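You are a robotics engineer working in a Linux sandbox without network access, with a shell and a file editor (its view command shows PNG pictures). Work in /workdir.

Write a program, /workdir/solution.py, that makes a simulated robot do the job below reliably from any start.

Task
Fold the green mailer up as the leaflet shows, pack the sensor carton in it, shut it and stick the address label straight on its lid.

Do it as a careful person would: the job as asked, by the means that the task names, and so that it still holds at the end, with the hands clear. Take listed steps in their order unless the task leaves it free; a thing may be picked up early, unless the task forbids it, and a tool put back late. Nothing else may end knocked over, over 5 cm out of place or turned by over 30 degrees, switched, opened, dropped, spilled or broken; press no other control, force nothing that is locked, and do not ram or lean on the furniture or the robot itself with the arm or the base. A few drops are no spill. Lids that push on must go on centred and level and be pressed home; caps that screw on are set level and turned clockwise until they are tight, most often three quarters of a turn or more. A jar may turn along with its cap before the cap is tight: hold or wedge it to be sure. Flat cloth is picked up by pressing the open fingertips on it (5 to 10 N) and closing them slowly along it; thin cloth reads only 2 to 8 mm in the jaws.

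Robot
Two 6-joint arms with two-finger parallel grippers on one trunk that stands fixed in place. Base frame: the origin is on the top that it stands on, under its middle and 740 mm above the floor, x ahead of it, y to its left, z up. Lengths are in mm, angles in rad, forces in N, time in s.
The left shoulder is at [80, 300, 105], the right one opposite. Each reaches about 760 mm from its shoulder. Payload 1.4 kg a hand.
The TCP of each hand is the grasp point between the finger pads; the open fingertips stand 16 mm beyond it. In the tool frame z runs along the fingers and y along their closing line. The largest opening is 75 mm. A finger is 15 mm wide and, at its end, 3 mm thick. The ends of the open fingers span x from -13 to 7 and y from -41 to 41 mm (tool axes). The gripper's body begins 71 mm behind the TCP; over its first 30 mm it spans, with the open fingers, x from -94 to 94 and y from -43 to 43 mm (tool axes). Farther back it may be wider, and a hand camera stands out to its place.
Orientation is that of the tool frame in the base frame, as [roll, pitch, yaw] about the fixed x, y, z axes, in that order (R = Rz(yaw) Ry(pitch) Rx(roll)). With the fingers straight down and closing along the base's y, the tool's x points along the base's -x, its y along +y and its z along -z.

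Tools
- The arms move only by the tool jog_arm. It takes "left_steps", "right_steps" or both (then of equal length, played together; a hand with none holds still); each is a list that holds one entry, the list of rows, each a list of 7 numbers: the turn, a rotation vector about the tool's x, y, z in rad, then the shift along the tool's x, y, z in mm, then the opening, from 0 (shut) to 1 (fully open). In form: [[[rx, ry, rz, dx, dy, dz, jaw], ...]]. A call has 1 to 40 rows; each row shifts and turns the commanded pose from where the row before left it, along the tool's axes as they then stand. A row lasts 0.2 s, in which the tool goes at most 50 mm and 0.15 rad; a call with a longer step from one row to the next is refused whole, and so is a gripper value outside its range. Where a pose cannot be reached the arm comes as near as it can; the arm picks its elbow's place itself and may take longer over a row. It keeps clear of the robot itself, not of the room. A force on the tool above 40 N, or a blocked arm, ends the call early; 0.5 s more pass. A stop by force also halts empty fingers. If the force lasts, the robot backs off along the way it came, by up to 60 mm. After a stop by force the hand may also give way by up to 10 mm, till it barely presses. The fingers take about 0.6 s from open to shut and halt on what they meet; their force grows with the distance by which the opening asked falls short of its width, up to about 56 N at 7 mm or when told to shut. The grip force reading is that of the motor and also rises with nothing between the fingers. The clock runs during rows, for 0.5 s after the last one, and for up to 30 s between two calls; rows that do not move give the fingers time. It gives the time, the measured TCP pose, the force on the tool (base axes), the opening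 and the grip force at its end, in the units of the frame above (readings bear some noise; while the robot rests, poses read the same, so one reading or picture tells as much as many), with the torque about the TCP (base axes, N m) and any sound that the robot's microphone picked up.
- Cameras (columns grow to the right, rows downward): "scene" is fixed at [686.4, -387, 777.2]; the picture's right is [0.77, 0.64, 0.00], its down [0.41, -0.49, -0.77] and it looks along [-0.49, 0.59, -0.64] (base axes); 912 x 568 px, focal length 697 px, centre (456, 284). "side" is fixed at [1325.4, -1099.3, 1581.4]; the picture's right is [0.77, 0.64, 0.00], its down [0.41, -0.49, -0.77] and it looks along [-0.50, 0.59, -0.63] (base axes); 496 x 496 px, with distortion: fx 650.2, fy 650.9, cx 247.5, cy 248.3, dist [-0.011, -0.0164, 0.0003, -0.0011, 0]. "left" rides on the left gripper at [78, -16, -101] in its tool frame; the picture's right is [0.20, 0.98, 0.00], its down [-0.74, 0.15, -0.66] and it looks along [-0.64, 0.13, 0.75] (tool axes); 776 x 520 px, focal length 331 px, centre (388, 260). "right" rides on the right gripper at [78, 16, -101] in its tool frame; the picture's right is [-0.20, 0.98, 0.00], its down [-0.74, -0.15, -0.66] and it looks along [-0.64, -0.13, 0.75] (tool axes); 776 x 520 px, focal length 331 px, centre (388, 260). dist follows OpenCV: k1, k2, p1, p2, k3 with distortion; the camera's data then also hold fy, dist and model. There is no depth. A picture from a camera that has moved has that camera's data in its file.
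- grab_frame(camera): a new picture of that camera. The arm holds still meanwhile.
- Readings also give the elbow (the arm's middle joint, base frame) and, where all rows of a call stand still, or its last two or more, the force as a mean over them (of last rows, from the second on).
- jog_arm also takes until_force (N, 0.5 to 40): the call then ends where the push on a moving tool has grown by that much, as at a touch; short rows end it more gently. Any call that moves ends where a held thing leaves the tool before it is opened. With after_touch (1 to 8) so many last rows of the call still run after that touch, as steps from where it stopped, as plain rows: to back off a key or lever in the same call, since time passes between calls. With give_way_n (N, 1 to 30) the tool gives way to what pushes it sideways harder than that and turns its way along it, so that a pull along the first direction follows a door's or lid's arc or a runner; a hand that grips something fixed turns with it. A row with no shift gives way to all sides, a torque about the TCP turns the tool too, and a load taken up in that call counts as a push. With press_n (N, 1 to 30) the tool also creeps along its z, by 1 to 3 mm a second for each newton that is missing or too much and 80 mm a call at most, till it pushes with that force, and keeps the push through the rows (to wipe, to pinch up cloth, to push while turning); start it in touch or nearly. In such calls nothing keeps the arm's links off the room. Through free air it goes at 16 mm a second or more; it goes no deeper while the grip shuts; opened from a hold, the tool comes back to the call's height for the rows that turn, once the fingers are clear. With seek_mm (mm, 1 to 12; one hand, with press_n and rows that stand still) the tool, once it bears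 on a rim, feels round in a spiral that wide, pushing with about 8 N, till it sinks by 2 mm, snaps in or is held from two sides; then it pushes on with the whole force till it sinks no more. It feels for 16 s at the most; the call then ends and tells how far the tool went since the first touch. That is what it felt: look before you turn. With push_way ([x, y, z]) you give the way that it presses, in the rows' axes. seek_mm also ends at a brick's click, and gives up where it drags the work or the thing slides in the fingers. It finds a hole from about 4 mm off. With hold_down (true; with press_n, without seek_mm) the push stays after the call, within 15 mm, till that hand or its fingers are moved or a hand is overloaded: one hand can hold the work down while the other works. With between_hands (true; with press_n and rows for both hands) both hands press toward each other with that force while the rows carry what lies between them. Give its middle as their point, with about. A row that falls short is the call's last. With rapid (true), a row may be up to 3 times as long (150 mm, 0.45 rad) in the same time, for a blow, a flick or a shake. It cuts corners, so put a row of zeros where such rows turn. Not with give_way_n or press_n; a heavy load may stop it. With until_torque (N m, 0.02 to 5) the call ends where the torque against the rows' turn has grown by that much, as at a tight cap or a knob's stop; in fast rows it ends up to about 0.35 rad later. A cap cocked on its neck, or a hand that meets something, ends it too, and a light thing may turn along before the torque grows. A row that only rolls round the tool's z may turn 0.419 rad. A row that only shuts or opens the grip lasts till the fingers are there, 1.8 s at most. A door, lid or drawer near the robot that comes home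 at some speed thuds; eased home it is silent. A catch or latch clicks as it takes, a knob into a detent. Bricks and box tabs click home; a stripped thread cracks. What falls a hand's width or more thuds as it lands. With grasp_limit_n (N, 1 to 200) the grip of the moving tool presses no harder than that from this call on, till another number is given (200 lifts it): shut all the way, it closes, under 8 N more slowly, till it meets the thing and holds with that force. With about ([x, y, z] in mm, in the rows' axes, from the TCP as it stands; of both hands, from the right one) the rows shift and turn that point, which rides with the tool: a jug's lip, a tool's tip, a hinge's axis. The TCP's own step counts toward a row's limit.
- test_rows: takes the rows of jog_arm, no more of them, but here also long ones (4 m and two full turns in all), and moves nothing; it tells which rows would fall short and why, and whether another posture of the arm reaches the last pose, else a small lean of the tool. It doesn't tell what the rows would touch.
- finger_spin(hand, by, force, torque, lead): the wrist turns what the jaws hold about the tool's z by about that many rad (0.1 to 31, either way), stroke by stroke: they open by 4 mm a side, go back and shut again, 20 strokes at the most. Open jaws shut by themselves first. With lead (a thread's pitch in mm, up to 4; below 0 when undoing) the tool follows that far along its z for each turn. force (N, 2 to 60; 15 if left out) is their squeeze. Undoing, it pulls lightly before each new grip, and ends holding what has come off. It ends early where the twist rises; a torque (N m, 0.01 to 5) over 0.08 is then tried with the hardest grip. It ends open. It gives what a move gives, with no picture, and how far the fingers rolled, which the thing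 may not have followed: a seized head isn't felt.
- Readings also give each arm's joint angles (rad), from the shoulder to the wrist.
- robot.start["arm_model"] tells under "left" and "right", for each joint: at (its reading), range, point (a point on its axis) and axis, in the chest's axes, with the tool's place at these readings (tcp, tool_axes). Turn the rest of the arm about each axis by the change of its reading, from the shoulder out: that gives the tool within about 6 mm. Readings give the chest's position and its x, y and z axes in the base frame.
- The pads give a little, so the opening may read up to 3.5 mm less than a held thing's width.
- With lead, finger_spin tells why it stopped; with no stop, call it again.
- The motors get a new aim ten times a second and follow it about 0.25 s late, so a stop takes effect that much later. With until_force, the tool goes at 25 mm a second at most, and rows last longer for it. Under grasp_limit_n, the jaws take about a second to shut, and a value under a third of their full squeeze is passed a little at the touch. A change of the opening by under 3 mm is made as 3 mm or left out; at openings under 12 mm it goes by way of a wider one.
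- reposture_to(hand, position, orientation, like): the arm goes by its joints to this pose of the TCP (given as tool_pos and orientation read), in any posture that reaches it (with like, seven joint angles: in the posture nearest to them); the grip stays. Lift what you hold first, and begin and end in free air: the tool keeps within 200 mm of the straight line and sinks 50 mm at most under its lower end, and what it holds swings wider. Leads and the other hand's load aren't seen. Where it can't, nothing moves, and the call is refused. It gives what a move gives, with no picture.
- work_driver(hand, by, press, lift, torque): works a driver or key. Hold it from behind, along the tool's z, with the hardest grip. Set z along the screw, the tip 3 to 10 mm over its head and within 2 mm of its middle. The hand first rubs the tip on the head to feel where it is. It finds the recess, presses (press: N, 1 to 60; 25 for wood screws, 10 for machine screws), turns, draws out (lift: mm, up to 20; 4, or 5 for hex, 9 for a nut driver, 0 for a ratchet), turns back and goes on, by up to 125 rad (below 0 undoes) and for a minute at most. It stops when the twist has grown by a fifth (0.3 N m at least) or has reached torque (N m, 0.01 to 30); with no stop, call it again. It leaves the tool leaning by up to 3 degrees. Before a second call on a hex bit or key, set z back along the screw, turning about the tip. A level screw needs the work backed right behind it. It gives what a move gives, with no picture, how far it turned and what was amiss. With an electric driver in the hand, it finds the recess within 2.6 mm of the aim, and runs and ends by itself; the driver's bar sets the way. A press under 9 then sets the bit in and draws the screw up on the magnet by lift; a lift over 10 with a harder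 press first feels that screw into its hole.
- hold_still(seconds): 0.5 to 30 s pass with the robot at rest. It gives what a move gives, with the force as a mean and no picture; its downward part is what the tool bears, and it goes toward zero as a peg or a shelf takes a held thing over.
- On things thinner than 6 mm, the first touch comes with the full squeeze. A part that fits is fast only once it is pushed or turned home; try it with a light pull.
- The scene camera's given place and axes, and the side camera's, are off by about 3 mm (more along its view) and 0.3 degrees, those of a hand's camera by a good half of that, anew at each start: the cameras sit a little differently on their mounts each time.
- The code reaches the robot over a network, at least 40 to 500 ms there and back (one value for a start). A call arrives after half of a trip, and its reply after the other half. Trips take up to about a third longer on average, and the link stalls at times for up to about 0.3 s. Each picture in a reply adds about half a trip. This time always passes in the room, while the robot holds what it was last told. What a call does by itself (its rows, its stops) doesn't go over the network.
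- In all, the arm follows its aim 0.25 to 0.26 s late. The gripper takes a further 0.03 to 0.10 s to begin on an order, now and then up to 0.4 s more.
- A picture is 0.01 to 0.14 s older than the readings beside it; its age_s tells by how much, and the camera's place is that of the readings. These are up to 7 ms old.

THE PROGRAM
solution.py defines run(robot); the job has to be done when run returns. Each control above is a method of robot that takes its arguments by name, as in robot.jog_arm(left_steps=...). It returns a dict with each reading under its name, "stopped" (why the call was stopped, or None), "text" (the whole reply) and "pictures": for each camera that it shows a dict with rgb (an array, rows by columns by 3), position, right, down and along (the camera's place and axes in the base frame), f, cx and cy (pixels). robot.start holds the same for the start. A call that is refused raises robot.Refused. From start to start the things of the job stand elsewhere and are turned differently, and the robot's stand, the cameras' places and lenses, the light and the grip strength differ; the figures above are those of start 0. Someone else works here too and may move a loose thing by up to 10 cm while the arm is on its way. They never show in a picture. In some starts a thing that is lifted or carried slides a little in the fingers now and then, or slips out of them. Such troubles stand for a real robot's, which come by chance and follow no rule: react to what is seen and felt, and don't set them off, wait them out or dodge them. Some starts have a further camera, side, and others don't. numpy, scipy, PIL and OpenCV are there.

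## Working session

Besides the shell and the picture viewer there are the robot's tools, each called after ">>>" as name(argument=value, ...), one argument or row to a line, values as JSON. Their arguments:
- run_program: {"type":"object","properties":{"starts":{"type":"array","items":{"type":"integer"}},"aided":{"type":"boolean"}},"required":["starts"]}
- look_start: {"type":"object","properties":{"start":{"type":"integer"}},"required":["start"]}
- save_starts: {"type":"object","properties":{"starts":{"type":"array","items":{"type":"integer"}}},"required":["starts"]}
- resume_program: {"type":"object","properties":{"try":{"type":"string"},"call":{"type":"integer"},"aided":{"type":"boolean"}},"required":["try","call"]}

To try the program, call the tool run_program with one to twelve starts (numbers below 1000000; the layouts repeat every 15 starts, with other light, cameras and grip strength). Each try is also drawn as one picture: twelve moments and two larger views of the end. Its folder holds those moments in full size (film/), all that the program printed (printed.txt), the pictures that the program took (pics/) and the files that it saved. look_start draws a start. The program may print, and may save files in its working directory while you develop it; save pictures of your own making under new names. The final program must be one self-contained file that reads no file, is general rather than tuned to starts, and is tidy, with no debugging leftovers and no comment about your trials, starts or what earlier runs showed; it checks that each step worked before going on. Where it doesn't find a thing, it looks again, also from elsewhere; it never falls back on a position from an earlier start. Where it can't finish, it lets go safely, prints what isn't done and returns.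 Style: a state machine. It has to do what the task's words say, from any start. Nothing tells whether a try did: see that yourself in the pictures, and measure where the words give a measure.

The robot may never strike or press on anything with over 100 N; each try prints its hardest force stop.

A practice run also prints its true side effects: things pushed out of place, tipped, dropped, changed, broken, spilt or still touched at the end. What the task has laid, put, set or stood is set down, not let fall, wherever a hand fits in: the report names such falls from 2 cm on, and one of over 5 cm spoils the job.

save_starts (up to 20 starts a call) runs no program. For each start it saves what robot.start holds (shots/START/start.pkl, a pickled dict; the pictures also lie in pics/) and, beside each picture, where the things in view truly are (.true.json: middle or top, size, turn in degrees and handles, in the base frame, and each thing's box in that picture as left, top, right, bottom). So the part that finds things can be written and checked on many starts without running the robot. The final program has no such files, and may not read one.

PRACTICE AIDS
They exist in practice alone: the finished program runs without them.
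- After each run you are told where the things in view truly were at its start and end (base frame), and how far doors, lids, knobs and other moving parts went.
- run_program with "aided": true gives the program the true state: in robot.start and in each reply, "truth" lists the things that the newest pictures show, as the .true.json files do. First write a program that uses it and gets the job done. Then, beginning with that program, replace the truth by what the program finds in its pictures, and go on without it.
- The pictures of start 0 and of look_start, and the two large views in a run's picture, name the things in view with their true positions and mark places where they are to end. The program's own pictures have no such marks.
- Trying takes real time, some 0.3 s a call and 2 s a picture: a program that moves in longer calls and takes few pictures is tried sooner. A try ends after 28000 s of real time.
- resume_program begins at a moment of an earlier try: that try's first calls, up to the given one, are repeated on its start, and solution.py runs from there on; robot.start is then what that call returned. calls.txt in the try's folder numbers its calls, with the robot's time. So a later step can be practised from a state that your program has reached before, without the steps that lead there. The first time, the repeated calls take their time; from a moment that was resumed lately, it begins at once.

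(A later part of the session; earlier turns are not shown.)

View /workdir/v/m.png

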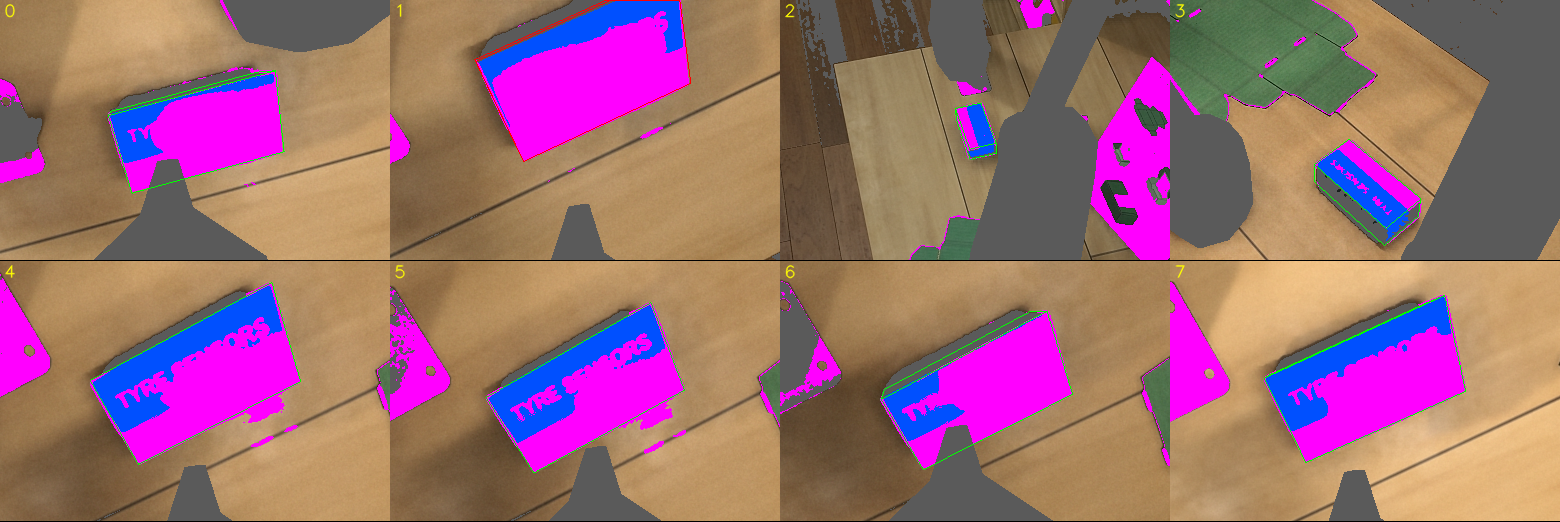

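```bash
cd /workdir; ls; ls src dev; wc -l src/*; cat src/b_vision.py
```

```text
bak
dev
pics
runs
shots
solution.py
src
start0
v
dev:
__pycache__
cal.pkl
cal.py
dd.py
dds.sh
des.py
dj.py
dry.py
ed.py
exp.py
flat.py
h.py
hand.py
lib.py
mont.py
o1.txt
o2.txt
old_a_geom.txt
old_b_vision.txt
old_dj.txt
old_e_pack_f2.txt
old_e_pack_squeeze.txt
old_e_pack_wedge.txt
prim.py
t1.py
t10.py
t11.py
t12.py
t2.py
t20.py
t21.py
t22.py
t23.py
t24.py
t25.py
t3.py
t30.py
t31.py
t32.py
t4.py
t40.py
t41.py
t42.py
t43.py
t44.py
t45.py
t46.py
t47.py
t48.py
t5.py
t50.py
t51.py
t52.py
t53.py
t54.py
t55.py
t6.py
t7.py
t8.py
t9.py
tf.py
tf0.py
tf2.py
tv.py
tv2.py
tvd.py
tvp.py

src:
__pycache__
a_geom.py
b_vision.py
c_motion.py
d_fold.py
e_pack.py
f_label.py
g_job.py
      0 src/__pycache__
    348 src/a_geom.py
    511 src/b_vision.py
    339 src/c_motion.py
    569 src/d_fold.py
    247 src/e_pack.py
    129 src/f_label.py
    193 src/g_job.py
   2336 total
from a_geom import *
from functools import partial


# ---------------------------------------------------------------- pictures

AREA = 60.0  # mm2 of wrong colour that weigh as much as a slight surprise
MAST = [(vec(-5, 0, 60), vec(-200, 0, 680), 26), (vec(0, 0, 0), 60 * Z, 52)]


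class View:
    """A picture with the readings that belong to it."""

    def __init__(self, camera, picture, readings):
        self.camera, self.readings, self.rgb = camera, readings, picture["rgb"]
        self.f, self.centre = picture["f"], vec(picture["cx"], picture["cy"]) - 0.5
        self.given = frame(picture["position"],
                           orthonormal(np.column_stack([picture[k] for k in ("right", "down", "along")])))
        self.pose = self.given
        self.smooth = cv2.GaussianBlur(self.rgb.astype(np.float32), (0, 0), 0.8)
        r, g, b = np.moveaxis(self.smooth, 2, 0)
        self.excess = np.minimum(g - r, 4 * (g - b) + 0.4 * g)
        self.green = self.excess / (g + r + 20)
        self.hidden, self.shrink = np.zeros(self.green.shape, np.uint8), 4 if camera in HANDS else 2

    def project(self, points):
        local = apply(inv(self.pose), points)
        return self.centre + self.f * local[..., :2] / np.maximum(local[..., 2:], 1e-3)

    def rays(self, pixels):
        flat = (np.asarray(pixels, float) - self.centre) / self.f
        return np.concatenate([flat, np.ones(flat.shape[:-1] + (1,))], -1) @ self.pose[:3, :3].T

    def on_level(self, pixels, height):
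        rays = self.rays(pixels)
        return self.pose[:3, 3] + rays * ((height - self.pose[2, 3]) / rays[..., 2:])

    def inside(self, pixels, border=3):
        size = vec(*self.green.shape[::-1])
        return ((pixels > border) & (pixels < size - 1 - border)).all(-1)

    def sample(self, image, pixels):
        return map_coordinates(image, [pixels[..., 1], pixels[..., 0]], order=1, mode="nearest")

    def free(self, pixels):
        return self.inside(pixels) & (self.sample(self.hidden, pixels) == 0)

    def cover(self, hulls, shrink=1):
        """The mask of what convex bodies cover, `shrink` times smaller than the picture."""
        mask, back = np.zeros(self.green[::shrink, ::shrink].shape, np.uint8), inv(self.pose)
        for hull in hulls:
            local = apply(back, hull)
            ahead = local[:, 2] > 12
            if not ahead.all():
                near, local = local[~ahead], local[ahead]
                share = (local[:, None, 2:] - 12) / (local[:, None, 2:] - near[:, 2:])
                local = np.vstack([local, (local[:, None] * (1 - share) + near * share).reshape(-1, 3)])
            if len(local):
                pixels = (self.centre + self.f * local[:, :2] / local[:, 2:]) * 8 / shrink
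                cv2.fillConvexPoly(mask, cv2.convexHull(pixels.astype(np.int32)), 1, shift=3)
        return mask

    def hide(self, hulls):
        self.hidden = cv2.dilate(self.cover(hulls), np.ones((7, 7), np.uint8))
        evidence = np.clip((self.green - 0.07) / 0.04, np.where(self.hidden, 0, -1), 1)
        distance = 140 if self.camera in HANDS else np.linalg.norm(self.pose[:3, 3] - 300 * X)
        self.evidence = evidence[::self.shrink, ::self.shrink] * (self.shrink * distance / self.f) ** 2

    def silhouette(self, frames):
        return self.cover([apply(T, PANELS[name].slab) for name, T in frames.items()])

    def overlap(self, frames):
        eye = self.pose[:3, 3]
        faces = [apply(T, PANELS[name].faces[int((eye - T[:3, 3]) @ T[:3, 2] > CARD / 2)]) for name, T in frames.items()]
        return (self.evidence * self.cover(faces, self.shrink)).sum()

    def from_above(self, xs, ys, height, image):
        """`image` laid out on a level plane (rows by x, columns by y), and where that is really seen."""
        grid = np.stack([*np.meshgrid(xs, ys, indexing="ij"), np.full((len(xs), len(ys)), height)], -1)
        pixels = self.project(grid).astype(np.float32)
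        return cv2.remap(image, pixels[..., 0], pixels[..., 1], cv2.INTER_LINEAR), self.free(pixels)

    def green_ends(self, pixels, normals, reach):
        """How far along each normal the green ends, nearest first; nan where it doesn't within reach."""
        steps = np.arange(-np.ceil(reach.max()) - 4, np.ceil(reach.max()) + 4.1, 1.0)
        line = pixels[:, None] + normals[:, None] * steps[:, None]
        excess, green, free = self.sample(self.excess, line), self.sample(self.green, line), self.free(line)
        fall = excess[:, 1:-3] - excess[:, 3:-1]
        before, peak, after = fall[:, :-2], fall[:, 1:-1], fall[:, 2:]
        within = green[:, :-6]
        beyond = np.minimum(np.minimum(green[:, 4:-2], green[:, 5:-1]), green[:, 6:])
        good = ((peak >= before) & (peak > after) & (peak > 0.2 * excess[:, :-6]) & (within > 0.05)
                & (beyond < 0.5 * within) & free[:, :-6] & free[:, 6:])
        where = steps[3:-3] + 0.5 * (before - after) / np.minimum(before - 2 * peak + after, -1e-6)
        distance = np.where(good & (np.abs(where) < reach[:, None]), np.abs(where), np.inf)
        nearest = distance.argmin(1)[:, None]
        return np.where(np.isfinite(distance.min(1)), np.take_along_axis(where, nearest, 1)[:, 0], np.nan)


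def find_table_edge(view):
    """How far ahead the table ends: the strongest change of colour along a line across the robot's front."""
    xs, ys = np.arange(250, 600, 2.0), np.arange(-450, 650, 5.0)
    colours, seen = view.from_above(xs, ys, 0, np.log(view.smooth + 15))
    seen &= view.from_above(xs, ys, 0, view.green)[0] < 0.04
    scores = np.zeros(len(xs))
    for i in range(10, len(xs) - 10):
        usable = seen[i - 10:i + 11].all(0)
        if usable.sum() > 25:
            scores[i] = min(np.linalg.norm(np.median(colours[i - k, usable] - colours[i + k, usable], 0))
                            for k in (2, 5, 10))
    return xs[np.argmax(scores > 0.6 * scores.max())] + 2


def climb(score, start, sizes, scale=(1, 1, 1)):
    """Improve two shifts and a turn by steps of the given sizes."""
    for size in sizes:
        for steps in (cuboid((0, -1, 1), (0, -1, 1), [0]), cuboid([0], [0], (0, -1, 1))):
            start = max(start + size * steps * scale, key=score)
    return start


def level(place, height=0.0):
    return frame((*place[:2], height), rot(Z, place[2]))


def read_pose(readings, hand):
    return frame(readings[hand + "_tool_pos"],
                 Rotation.from_euler("xyz", readings[hand + "_orientation"]).as_matrix())


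def read_joints(readings, hand):
    return np.array(readings[hand + "_joint angles"])[JOINTS]


class Tracker:
    """One Gaussian estimate of the arms' and cameras' errors and of the mailer's place and folds.

    Each picture updates it by fitting the cut edges of the mailer's panels to where the green ends.
    """

    def __init__(self, arms):
        self.arms, self.slots, mean, spread = arms, {}, [], []

        def add(name, sigmas, values=0.0):
            self.slots[name] = slice(len(mean), len(mean) + len(sigmas))
            mean.extend(np.broadcast_to(values, len(sigmas)))
            spread.extend(sigmas)

        for hand in HANDS:
            add((hand, "zero"), [0.012, 0.012, 0.012, 0.04, 0.04, 0.04])
            add((hand, "flex"), [1e-6, 0.002, 0.002, 0.006, 0.006, 1e-6], [0, 0.001, 0.001, 0.012, 0.012, 0])
            add((hand, "stand"), [5, 5, 2.5])
            add((hand, "mount"), [1.0, 1.0, 1.3, 0.003, 0.003, 0.003])
        add(("scene", "mount"), [4, 4, 7, 0.007, 0.007, 0.007])
        add(("scene", "jitter"), [1e-3] * 6)
        add("base", [30, 30, 10])
        for name in CREASES:
            add(name, [0.2])
        for hand in HANDS:
            add((hand, "jitter"), [1e-3] * 6)
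        self.x, self.P = np.array(mean, float), np.diag(np.square(spread))
        self.mailer = np.arange(self.slots["base"].start, self.slots[CREASES[-1]].stop)
        self.fixed, self.matched = set(), np.zeros((0, 2), int)

    def __getitem__(self, name):
        return self.x[self.slots[name]]

    def reset(self, name, value, sigma):
        slot = self.slots[name]
        self.x[slot] = value
        self.P[slot, :] = self.P[:, slot] = 0
        self.P[slot, slot] = np.diag(np.broadcast_to(np.square(sigma), len(self[name])))

    def loosen(self, name, sigma):
        slot = self.slots[name]
        self.P[slot, slot] += np.diag(np.broadcast_to(np.square(sigma), len(self[name])))

    def sigma(self, name):
        return np.sqrt(np.diag(self.P)[self.slots[name]])

    def angle(self, name):
        return self[name][0]

    def base(self):
        return level(self["base"])

    def frames(self):
        return panel_frames(self.base(), {name: self.angle(name) for name in CREASES})

    def joint_errors(self, hand, q):
        return self[hand, "zero"] + self[hand, "flex"] * self.arms[hand].weight_torques(q)

    def true_joints(self, readings, hand):
        q = self.arms[hand].solve(read_pose(readings, hand))
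        q = read_joints(readings, hand) if q is None else q
        return q + self.joint_errors(hand, q)

    def true_pose(self, readings, hand):
        return frame(self[hand, "stand"]) @ self.arms[hand].pose(self.true_joints(readings, hand))

    def true_chain(self, hand, q):
        """Like Arm.chain, but where the arm truly is at joint readings q."""
        tool, points, axes = self.arms[hand].chain(q + self.joint_errors(hand, q))
        return frame(self[hand, "stand"]) @ tool, points + self[hand, "stand"], axes

    def joints_for(self, hand, T):
        """The joint readings at which the tool truly has pose T; None if there are none."""
        q = self.arms[hand].solve(frame(-self[hand, "stand"]) @ T)
        q = None if q is None else q - self.joint_errors(hand, q)
        return q if self.arms[hand].margin(q) > 0 else None

    def locate(self, view):
        """Set the view's camera pose; give how it moves (shift, turn about the origin) with the state."""
        twists = np.zeros((6, len(self.x)))
        camera, pose = view.camera, view.given
        if camera in HANDS:
            q = self.true_joints(view.readings, camera)
            tool, points, axes = self.arms[camera].chain(q)
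            pose = frame(self[camera, "stand"]) @ tool @ inv(read_pose(view.readings, camera)) @ pose
            joints = np.vstack([np.cross(points, axes).T, axes.T])
            twists[:, self.slots[camera, "zero"]] = joints
            twists[:, self.slots[camera, "flex"]] = joints * self.arms[camera].weight_torques(q)
            twists[:3, self.slots[camera, "stand"]] = np.eye(3)
        for name in ((camera, "mount"), (camera, "jitter")):
            pose = pose @ frame(self[name][:3], rotv(self[name][3:]))
            R = pose[:3, :3]
            twists[:, self.slots[name]] = np.block([[R, np.cross(pose[:3, 3], R.T).T], [np.zeros((3, 3)), R]])
        view.pose = pose
        return twists

    def hide_robot(self, view, things=()):
        hulls = list(things)
        capsules = list(MAST)
        for hand, arm in self.arms.items():
            tool, points, axes = arm.chain(self.true_joints(view.readings, hand))
            stand = self[hand, "stand"]
            parts, links = arm.hand_parts(view.readings[hand + "_finger_gap"]), arm.links(points + stand, axes)
            if hand == view.camera:
                parts, links = parts[:5], links[:2]
            hulls += [apply(tool, part.corners) + stand for part in parts]
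            capsules += links
        view.hide(hulls + [np.vstack([a + BALL * r, b + BALL * r]) for a, b, r in capsules])

    def edges(self, view):
        """Where green should end, at cut edges and at the outline: pixels, normals, slopes by the state, panels."""
        twists, frames, eye = self.locate(view), self.frames(), view.pose[:3, 3]
        parts = []
        for i, (name, panel) in enumerate(PANELS.items()):
            T = frames[name]
            face = CARD if apply(inv(T), eye)[2] > CARD / 2 else 0.0
            parts.append((apply(T, panel.spots + face * Z), apply(T, panel.spots + (CARD - face) * Z),
                          panel.normals @ T[:3, :3].T, np.cross(panel.normals, Z) @ T[:3, :3].T,
                          np.full(len(panel.spots), i), panel.cut))
        spots, behind, outs, alongs, owners, cut = map(np.concatenate, zip(*parts))
        pixels = view.project(spots)
        tangents = view.project(spots + alongs * 0.1) - pixels
        normals = tangents[:, ::-1] * (1, -1) / (np.linalg.norm(tangents, axis=1)[:, None] + 1e-9)
        spread = ((view.project(spots + outs * 0.1) - pixels) * normals).sum(1) * 10
        normals *= np.where(spread < 0, -1, 1)[:, None]
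        rim_width = ((view.project(behind) - pixels) * normals).sum(1)
        spots = np.where((~cut & (rim_width > 0))[:, None], behind, spots)
        pixels, local = view.project(spots), apply(inv(view.pose), spots)
        clear = view.sample(view.silhouette(frames), pixels + 2.5 * normals) == 0
        keep = (view.free(pixels) & (local[:, 2] > 25) & (np.abs(spread) > 0.15 * view.f / local[:, 2])
                & (clear | cut & (rim_width > 1.5)))
        for offset in (-3, 0, 4):
            hits = panels_hit(frames, eye, eye + view.rays((pixels + offset * normals)[keep]) * local[keep, 2:])
            hits[owners[keep], np.arange(keep.sum())] = np.inf
            unhidden = hits.min(0) > 1 + (4 if offset > 0 else -1) / local[keep, 2]
            keep[keep] = unhidden | ~cut[keep] & (offset <= 0)
        spots, pixels, normals, local, owners = (a[keep] for a in (spots, pixels, normals, local, owners))
        pull = np.c_[normals, -(normals * local[:, :2]).sum(1) / local[:, 2]] * view.f / local[:, 2:]
        pull = pull @ view.pose[:3, :3].T
        wrench = np.c_[pull, np.cross(spots, pull)]
        slopes = -wrench @ twists

        def turning(point, axis):
            return np.radians(wrench @ np.r_[cross(point, axis), axis])

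        slopes[:, self.slots["base"]] = np.c_[pull[:, :2], turning(frames["base"][:3, 3], Z)]
        for name, moved in CARRIES.items():
            T, panel = frames[name], PANELS[name]
            slopes[:, self.slots[name].start] = moved[owners] * turning(apply(T, panel.crease), T[:3, :3] @ panel.axis)
        return pixels, normals, slopes, owners, np.hypot(1, 1.0 * ~cut[keep] * view.f / local[:, 2])

    def fit(self, views, prior, spread):
        """Pull the state onto the edges in the views; give the information gained and which edges match."""
        stiffness = np.linalg.inv(spread)
        for share in (1, 1, 0.7, 0.5, 0.35, 0.22, 0.12, 0.05, 0, 0):
            information, pull, matched = stiffness.copy(), stiffness @ (prior - self.x), []
            for view in views:
                pixels, normals, slopes, owners, blur = self.edges(view)
                if len(pixels):
                    reach = np.clip(share * 2.5 * np.sqrt(((slopes @ spread) * slopes).sum(1)), 0, 70) + 3.5 * blur
                    misses = view.green_ends(pixels, normals, reach)
                    miss = np.nan_to_num(misses)
                    weights = np.isfinite(misses) / (1 + (3.5 * miss / reach) ** 2) / (2.2 * blur ** 2 + reach ** 2 / 36)
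                    information += slopes.T @ (slopes * weights[:, None])
                    pull += slopes.T @ (weights * miss)
                    matched.append(np.c_[owners, np.abs(np.nan_to_num(misses, nan=99)) < 1.8 * blur])
            self.x = self.x + np.linalg.solve(information, pull)
        return information, np.vstack([np.zeros((0, 2), int), *matched])

    def overlap(self, views):
        """By how many mm2 the mailer, as estimated, covers more green than other colours."""
        frames = self.frames()
        return sum(view.overlap(frames) for view in views)

    def oddness(self, prior):
        """How unlikely the mailer's state is; a big surprise counts for little more than a small one."""
        misses = (self.x - prior)[self.mailer]
        return (1.5 * np.log1p(misses ** 2 / np.diag(self.P)[self.mailer] / 2) + np.abs(misses) / 12).sum()

    def search(self, views, prior):
        """Shift, turn and fold the estimate by trial until it covers the green."""
        def score(name, value):
            self[name][:] = value
            return self.overlap(views) / AREA - self.oddness(prior)

        for view in views:
            self.locate(view)
        for sizes in ((40, 40, 20, 10, 5), (8, 4, 2)):
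            self["base"][:] = climb(partial(score, "base"), self["base"].copy(), sizes, (1, 1, 0.3))
            for name in CREASES:
                angle = self.angle(name)
                if name not in self.fixed:
                    self[name][0] = max(angle, prior[self.slots[name]][0], angle - 4, angle + 4, *range(-10, 111, 10),
                                        key=partial(score, name))

    def scan(self, views, name):
        """Turn one crease to where most edges are found."""
        def score(angle):
            self[name][0], total = angle, 0.0
            for view in views:
                pixels, normals, slopes, _, blur = self.edges(view)
                if len(pixels):
                    reach = 1.8 * blur + 2 * np.abs(slopes[:, self.slots[name].start])
                    total += (np.isfinite(view.green_ends(pixels, normals, reach)) - 0.5).sum() / 2
            return total + self.overlap(views) / AREA

        self[name][0] = max(range(-8, 111, 4), key=score)

    def settle(self, views, prior):
        """Fit from the present state on; give its score, the state, the information and the edges that match."""
        surprise = np.zeros(len(prior))
        surprise[self.mailer] = (self.x - prior)[self.mailer]
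        surprised = np.abs(surprise) > 2 * np.sqrt(np.diag(self.P))
        information, matched = self.fit(views, prior + surprise * surprised, self.P + np.diag(surprised * 36.0))
        others = np.delete(np.arange(len(prior)), self.mailer)
        drift = (self.x - prior)[others]
        score = (self.overlap(views) / AREA + (matched[:, 1] - 0.4).sum() / 2 - self.oddness(prior)
                 - drift @ np.linalg.solve(self.P[np.ix_(others, others)], drift) / 2)
        return score, self.x.copy(), information, matched

    def prepare(self, view, things=()):
        """Place a new view, and mask the robot and other convex things in it."""
        self.reset((view.camera, "jitter"), 0, [0.5, 0.5, 0.5, 0.002, 0.002, 0.002] if view.camera in HANDS
                   else [0.3, 0.3, 0.3, 0.0003, 0.0003, 0.0003])
        self.locate(view)
        self.hide_robot(view, things)
        return view

    def update(self, views):
        """Take views in. Gives the share of the mailer's edges that were found, or 0 if they were too few."""
        for name in set(CREASES) - self.fixed:
            self.loosen(name, 2.5 if abs(self.angle(name)) > 5 else 0.5)
        prior, random, scanned = self.x.copy(), np.random.default_rng(0), {"base", *self.fixed}
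        best = self.settle(views, prior)
        for attempt in range(7):
            self.x, (owners, found) = best[1].copy(), best[3].T
            wanting = dict(zip(PANELS, np.bincount(owners, 0.55 - found, len(PANELS))))
            worst = max(wanting, key=lambda name: wanting[name] * (name not in scanned))
            if attempt < 2 and (attempt == 0 or (found - 0.8).sum() < 0):
                self.x = best[1].copy() if attempt else prior.copy()
                self.search(views, prior)
            elif worst not in scanned and wanting[worst] > 2.5 and (found - 0.5).sum() > 0:
                self.scan(views, worst)
                scanned.add(worst)
            elif (found - 0.7).sum() < 0:
                self.x += np.linalg.cholesky(self.P) @ random.standard_normal(len(prior))
            else:
                continue
            best = max(best, self.settle(views, prior), key=lambda result: result[0])
        _, self.x, information, self.matched = best
        share = self.matched[:, 1].mean() if self.matched[:, 1].sum() >= 20 else 0.0
        if share > 0.6:
            P = np.linalg.inv(information)
            self.P = (P + P.T) / 2
        else:
            self.x, share = prior, 0.0
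        for view in views:
            self.locate(view)
        return share

    def search_blank(self, view):
        """Find the flat blank anywhere on the table; give the share of it that is seen green."""
        cell, half = 5.0, 60
        xs, ys = np.arange(-250, 800, cell), np.arange(-700, 900, cell)
        green, seen = view.from_above(xs, ys, CARD, view.green)
        evidence = np.where(seen, np.where(green > 0.06, 1, -0.6), 0).astype(np.float32)
        best = (-np.inf,)
        for yaw in range(0, 360, 3):
            shape = np.zeros((2 * half + 1, 2 * half + 1), np.float32)
            for panel in PANELS.values():
                corners = (panel.corners @ rot(Z, yaw)[:2, :2].T / cell + half)[:, ::-1]
                cv2.fillConvexPoly(shape, np.round(corners * 16).astype(np.int32), 1, shift=4)
            scores = cv2.matchTemplate(evidence, shape, cv2.TM_CCORR) / shape.sum()
            i, j = np.unravel_index(scores.argmax(), scores.shape)
            best = max(best, (scores[i, j], xs[i + half], ys[j + half], (yaw + 180) % 360 - 180))
        self.reset("base", best[1:], [8, 8, 3])
        return best[0]


# ---------------------------------------------------------------- the carton and the label
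# Carton frame: origin under its middle, x along it.
# Label frame: origin in its middle, x toward the end that juts over the feeder, z out of the printed face.

CARTON = vec(115, 56, 32)
CARTON_CORNERS = cuboid((-0.5, 0.5), (-0.5, 0.5), (0, 1)) * CARTON
LABEL = vec(94, 62)
LABEL_HEIGHT = 75.0
FEEDER = vec(-98, -57, -LABEL_HEIGHT), vec(20, 57, 0)  # opposite corners, label frame


def carton_colours(view):
    """Where a view is blue; and, from -1 to 1, how much it is like the carton rather than wood or green card."""
    r, g, b = np.moveaxis(view.smooth + 8, 2, 0)
    blue = (b > 1.15 * r) & (b > 1.08 * g) & ((b > 1.6 * r) & (b > 45) | (b > 125) & (view.hidden == 0))
    wood = np.median(np.r_[(b / r)[(r > 110) & (b < 0.72 * r)], [0.6] * 500])
    like = np.minimum(np.clip((b / r - 1.2 * wood) / 0.05, -1, 1), np.clip((0.07 - view.green) / 0.03, -1, 1))
    unsure = (view.hidden > 0) | (r + g + b < 190) & (view.green < 0.07)
    return blue, np.where(blue, 1, np.where(unsure, 0, like))


def fit_carton(view, carton_at, seeds):
    """Fit three numbers, that `carton_at` makes a frame of, to the carton in a view; and whether it is well seen."""
    like = carton_colours(view)[1][::2, ::2]

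    def covered(numbers, corners=CARTON_CORNERS):
        return view.cover([apply(carton_at(numbers), corners)], 2) > 0

    def score(numbers):
        return like[covered(numbers)].sum()

    best = max((climb(score, seed, (12, 12, 8, 8, 6, 4)) for seed in seeds), key=score)
    best = climb(score, best, (4, 3, 2, 2, 1, 1, 0.5))
    top, around = like[covered(best, CARTON_CORNERS[1::2])], like[covered(best, CARTON_CORNERS * 1.25) > covered(best)]
    whole = view.inside(view.project(apply(carton_at(best), CARTON_CORNERS))).all()
    return best, whole and (top > 0).mean() > 0.7 and (around > 0).mean() < 0.3


def find_carton(view):
    """The likeliest place of the carton on the table, and whether that is sure."""
    grid = cuboid(np.arange(-60, 560, 5), np.arange(-650, 650, 5), [CARTON[2]])
    pixels = view.project(grid)
    spots = grid[(view.sample(1.0 * carton_colours(view)[0], pixels) > 0.5) & view.inside(pixels), :2]
    if len(spots) < 8:
        return vec(200, 0, 0), False
    middle = spots[cKDTree(spots).query_ball_point(spots, 40, return_length=True).argmax()]
    middle = spots[np.linalg.norm(spots - middle, axis=1) < CARTON[0]].mean(0)
    return fit_carton(view, level, [vec(*middle, yaw) for yaw in range(0, 180, 20)])


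def label_rim(inset, reach=LABEL[0]):
    """Spots `inset` mm inside the label's rim, up to `reach` mm from its printed end, and their normals."""
    (a, b), end = LABEL / 2 - inset, LABEL[0] / 2
    rows = [(-a, y, 0, -1, 0, 0) for y in np.arange(-26, 27, 2)]
    rows += [(x, s * b, 0, 0, s, 0) for x in np.arange(4 - end, reach - end - 3, 2) for s in SIDES]
    return np.hsplit(np.array(rows, float), 2)


def find_label(view):
    """The likeliest place of the white label on its dark feeder, and whether that is sure."""
    cell, half = 4.0, 32
    light = np.log(view.smooth.min(2) + 12)
    xs, ys = np.arange(-200, 600, cell), np.arange(-800, 800, cell)
    above, seen = view.from_above(xs, ys, LABEL_HEIGHT, light)
    above = np.where(seen, above, np.median(light)).astype(np.float32)
    grid, best = cuboid(*[np.arange(-half, half + 1) * cell] * 2, [0]), (-np.inf,)
    for yaw in range(0, 360, 6):
        local = (grid @ rot(Z, yaw))[:, :2].reshape(2 * half + 1, -1, 2)
        white = (np.abs(local) < LABEL / 2).all(2)
        dark = (local > FEEDER[0][:2]).all(2) & (local < FEEDER[1][:2]).all(2) & ~white
        scores = np.minimum.reduce([
            cv2.matchTemplate(above, (white / white.sum() - part / part.sum()).astype(np.float32), cv2.TM_CCORR)
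            for part in (dark & (local[..., 1] > 31), dark & (local[..., 1] < -31), dark & (local[..., 0] < -47))])
        i, j = np.unravel_index(scores.argmax(), scores.shape)
        best = max(best, (scores[i, j], xs[i + half], ys[j + half], yaw))

    def contrasts(place, width):
        inside, outside = (view.project(apply(level(place, LABEL_HEIGHT), label_rim(inset, 58)[0]))
                           for inset in (width, -width))
        return (view.sample(light, inside) - view.sample(light, outside)) * (view.free(inside) & view.free(outside))

    place = vec(*best[1:])
    for width, sizes in ((4, (4, 4, 2)), (2, (2, 1)), (0.8, (1, 0.5, 0.25))):
        place = climb(lambda trial: contrasts(trial, width).mean(), place, sizes)
    return place, (contrasts(place, 2.5) > 0.6).mean() > 0.8


def fit_label(view, label_at, start, reach):
    """Fit three numbers, that `label_at` makes a frame of, to where a label covers green; and whether one does."""
    def contrasts(numbers, width):
        inside, outside = (view.project(apply(label_at(numbers), label_rim(inset, reach)[0]))
                           for inset in (width, -width))
        return (view.sample(green, outside) - view.sample(green, inside)) * (view.free(inside) & view.free(outside))

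    green = np.clip(view.green / 0.14, 0, 1)
    for width, sizes in ((9, (8, 6, 4)), (4, (4, 2)), (2, (2, 1)), (0.8, (1, 0.5, 0.25))):
        start = climb(lambda trial: contrasts(trial, width).mean(), start, sizes)
    return start, (contrasts(start, 2) > 0.5).mean() > 0.55wc: src/__pycache__: Is a directory
```

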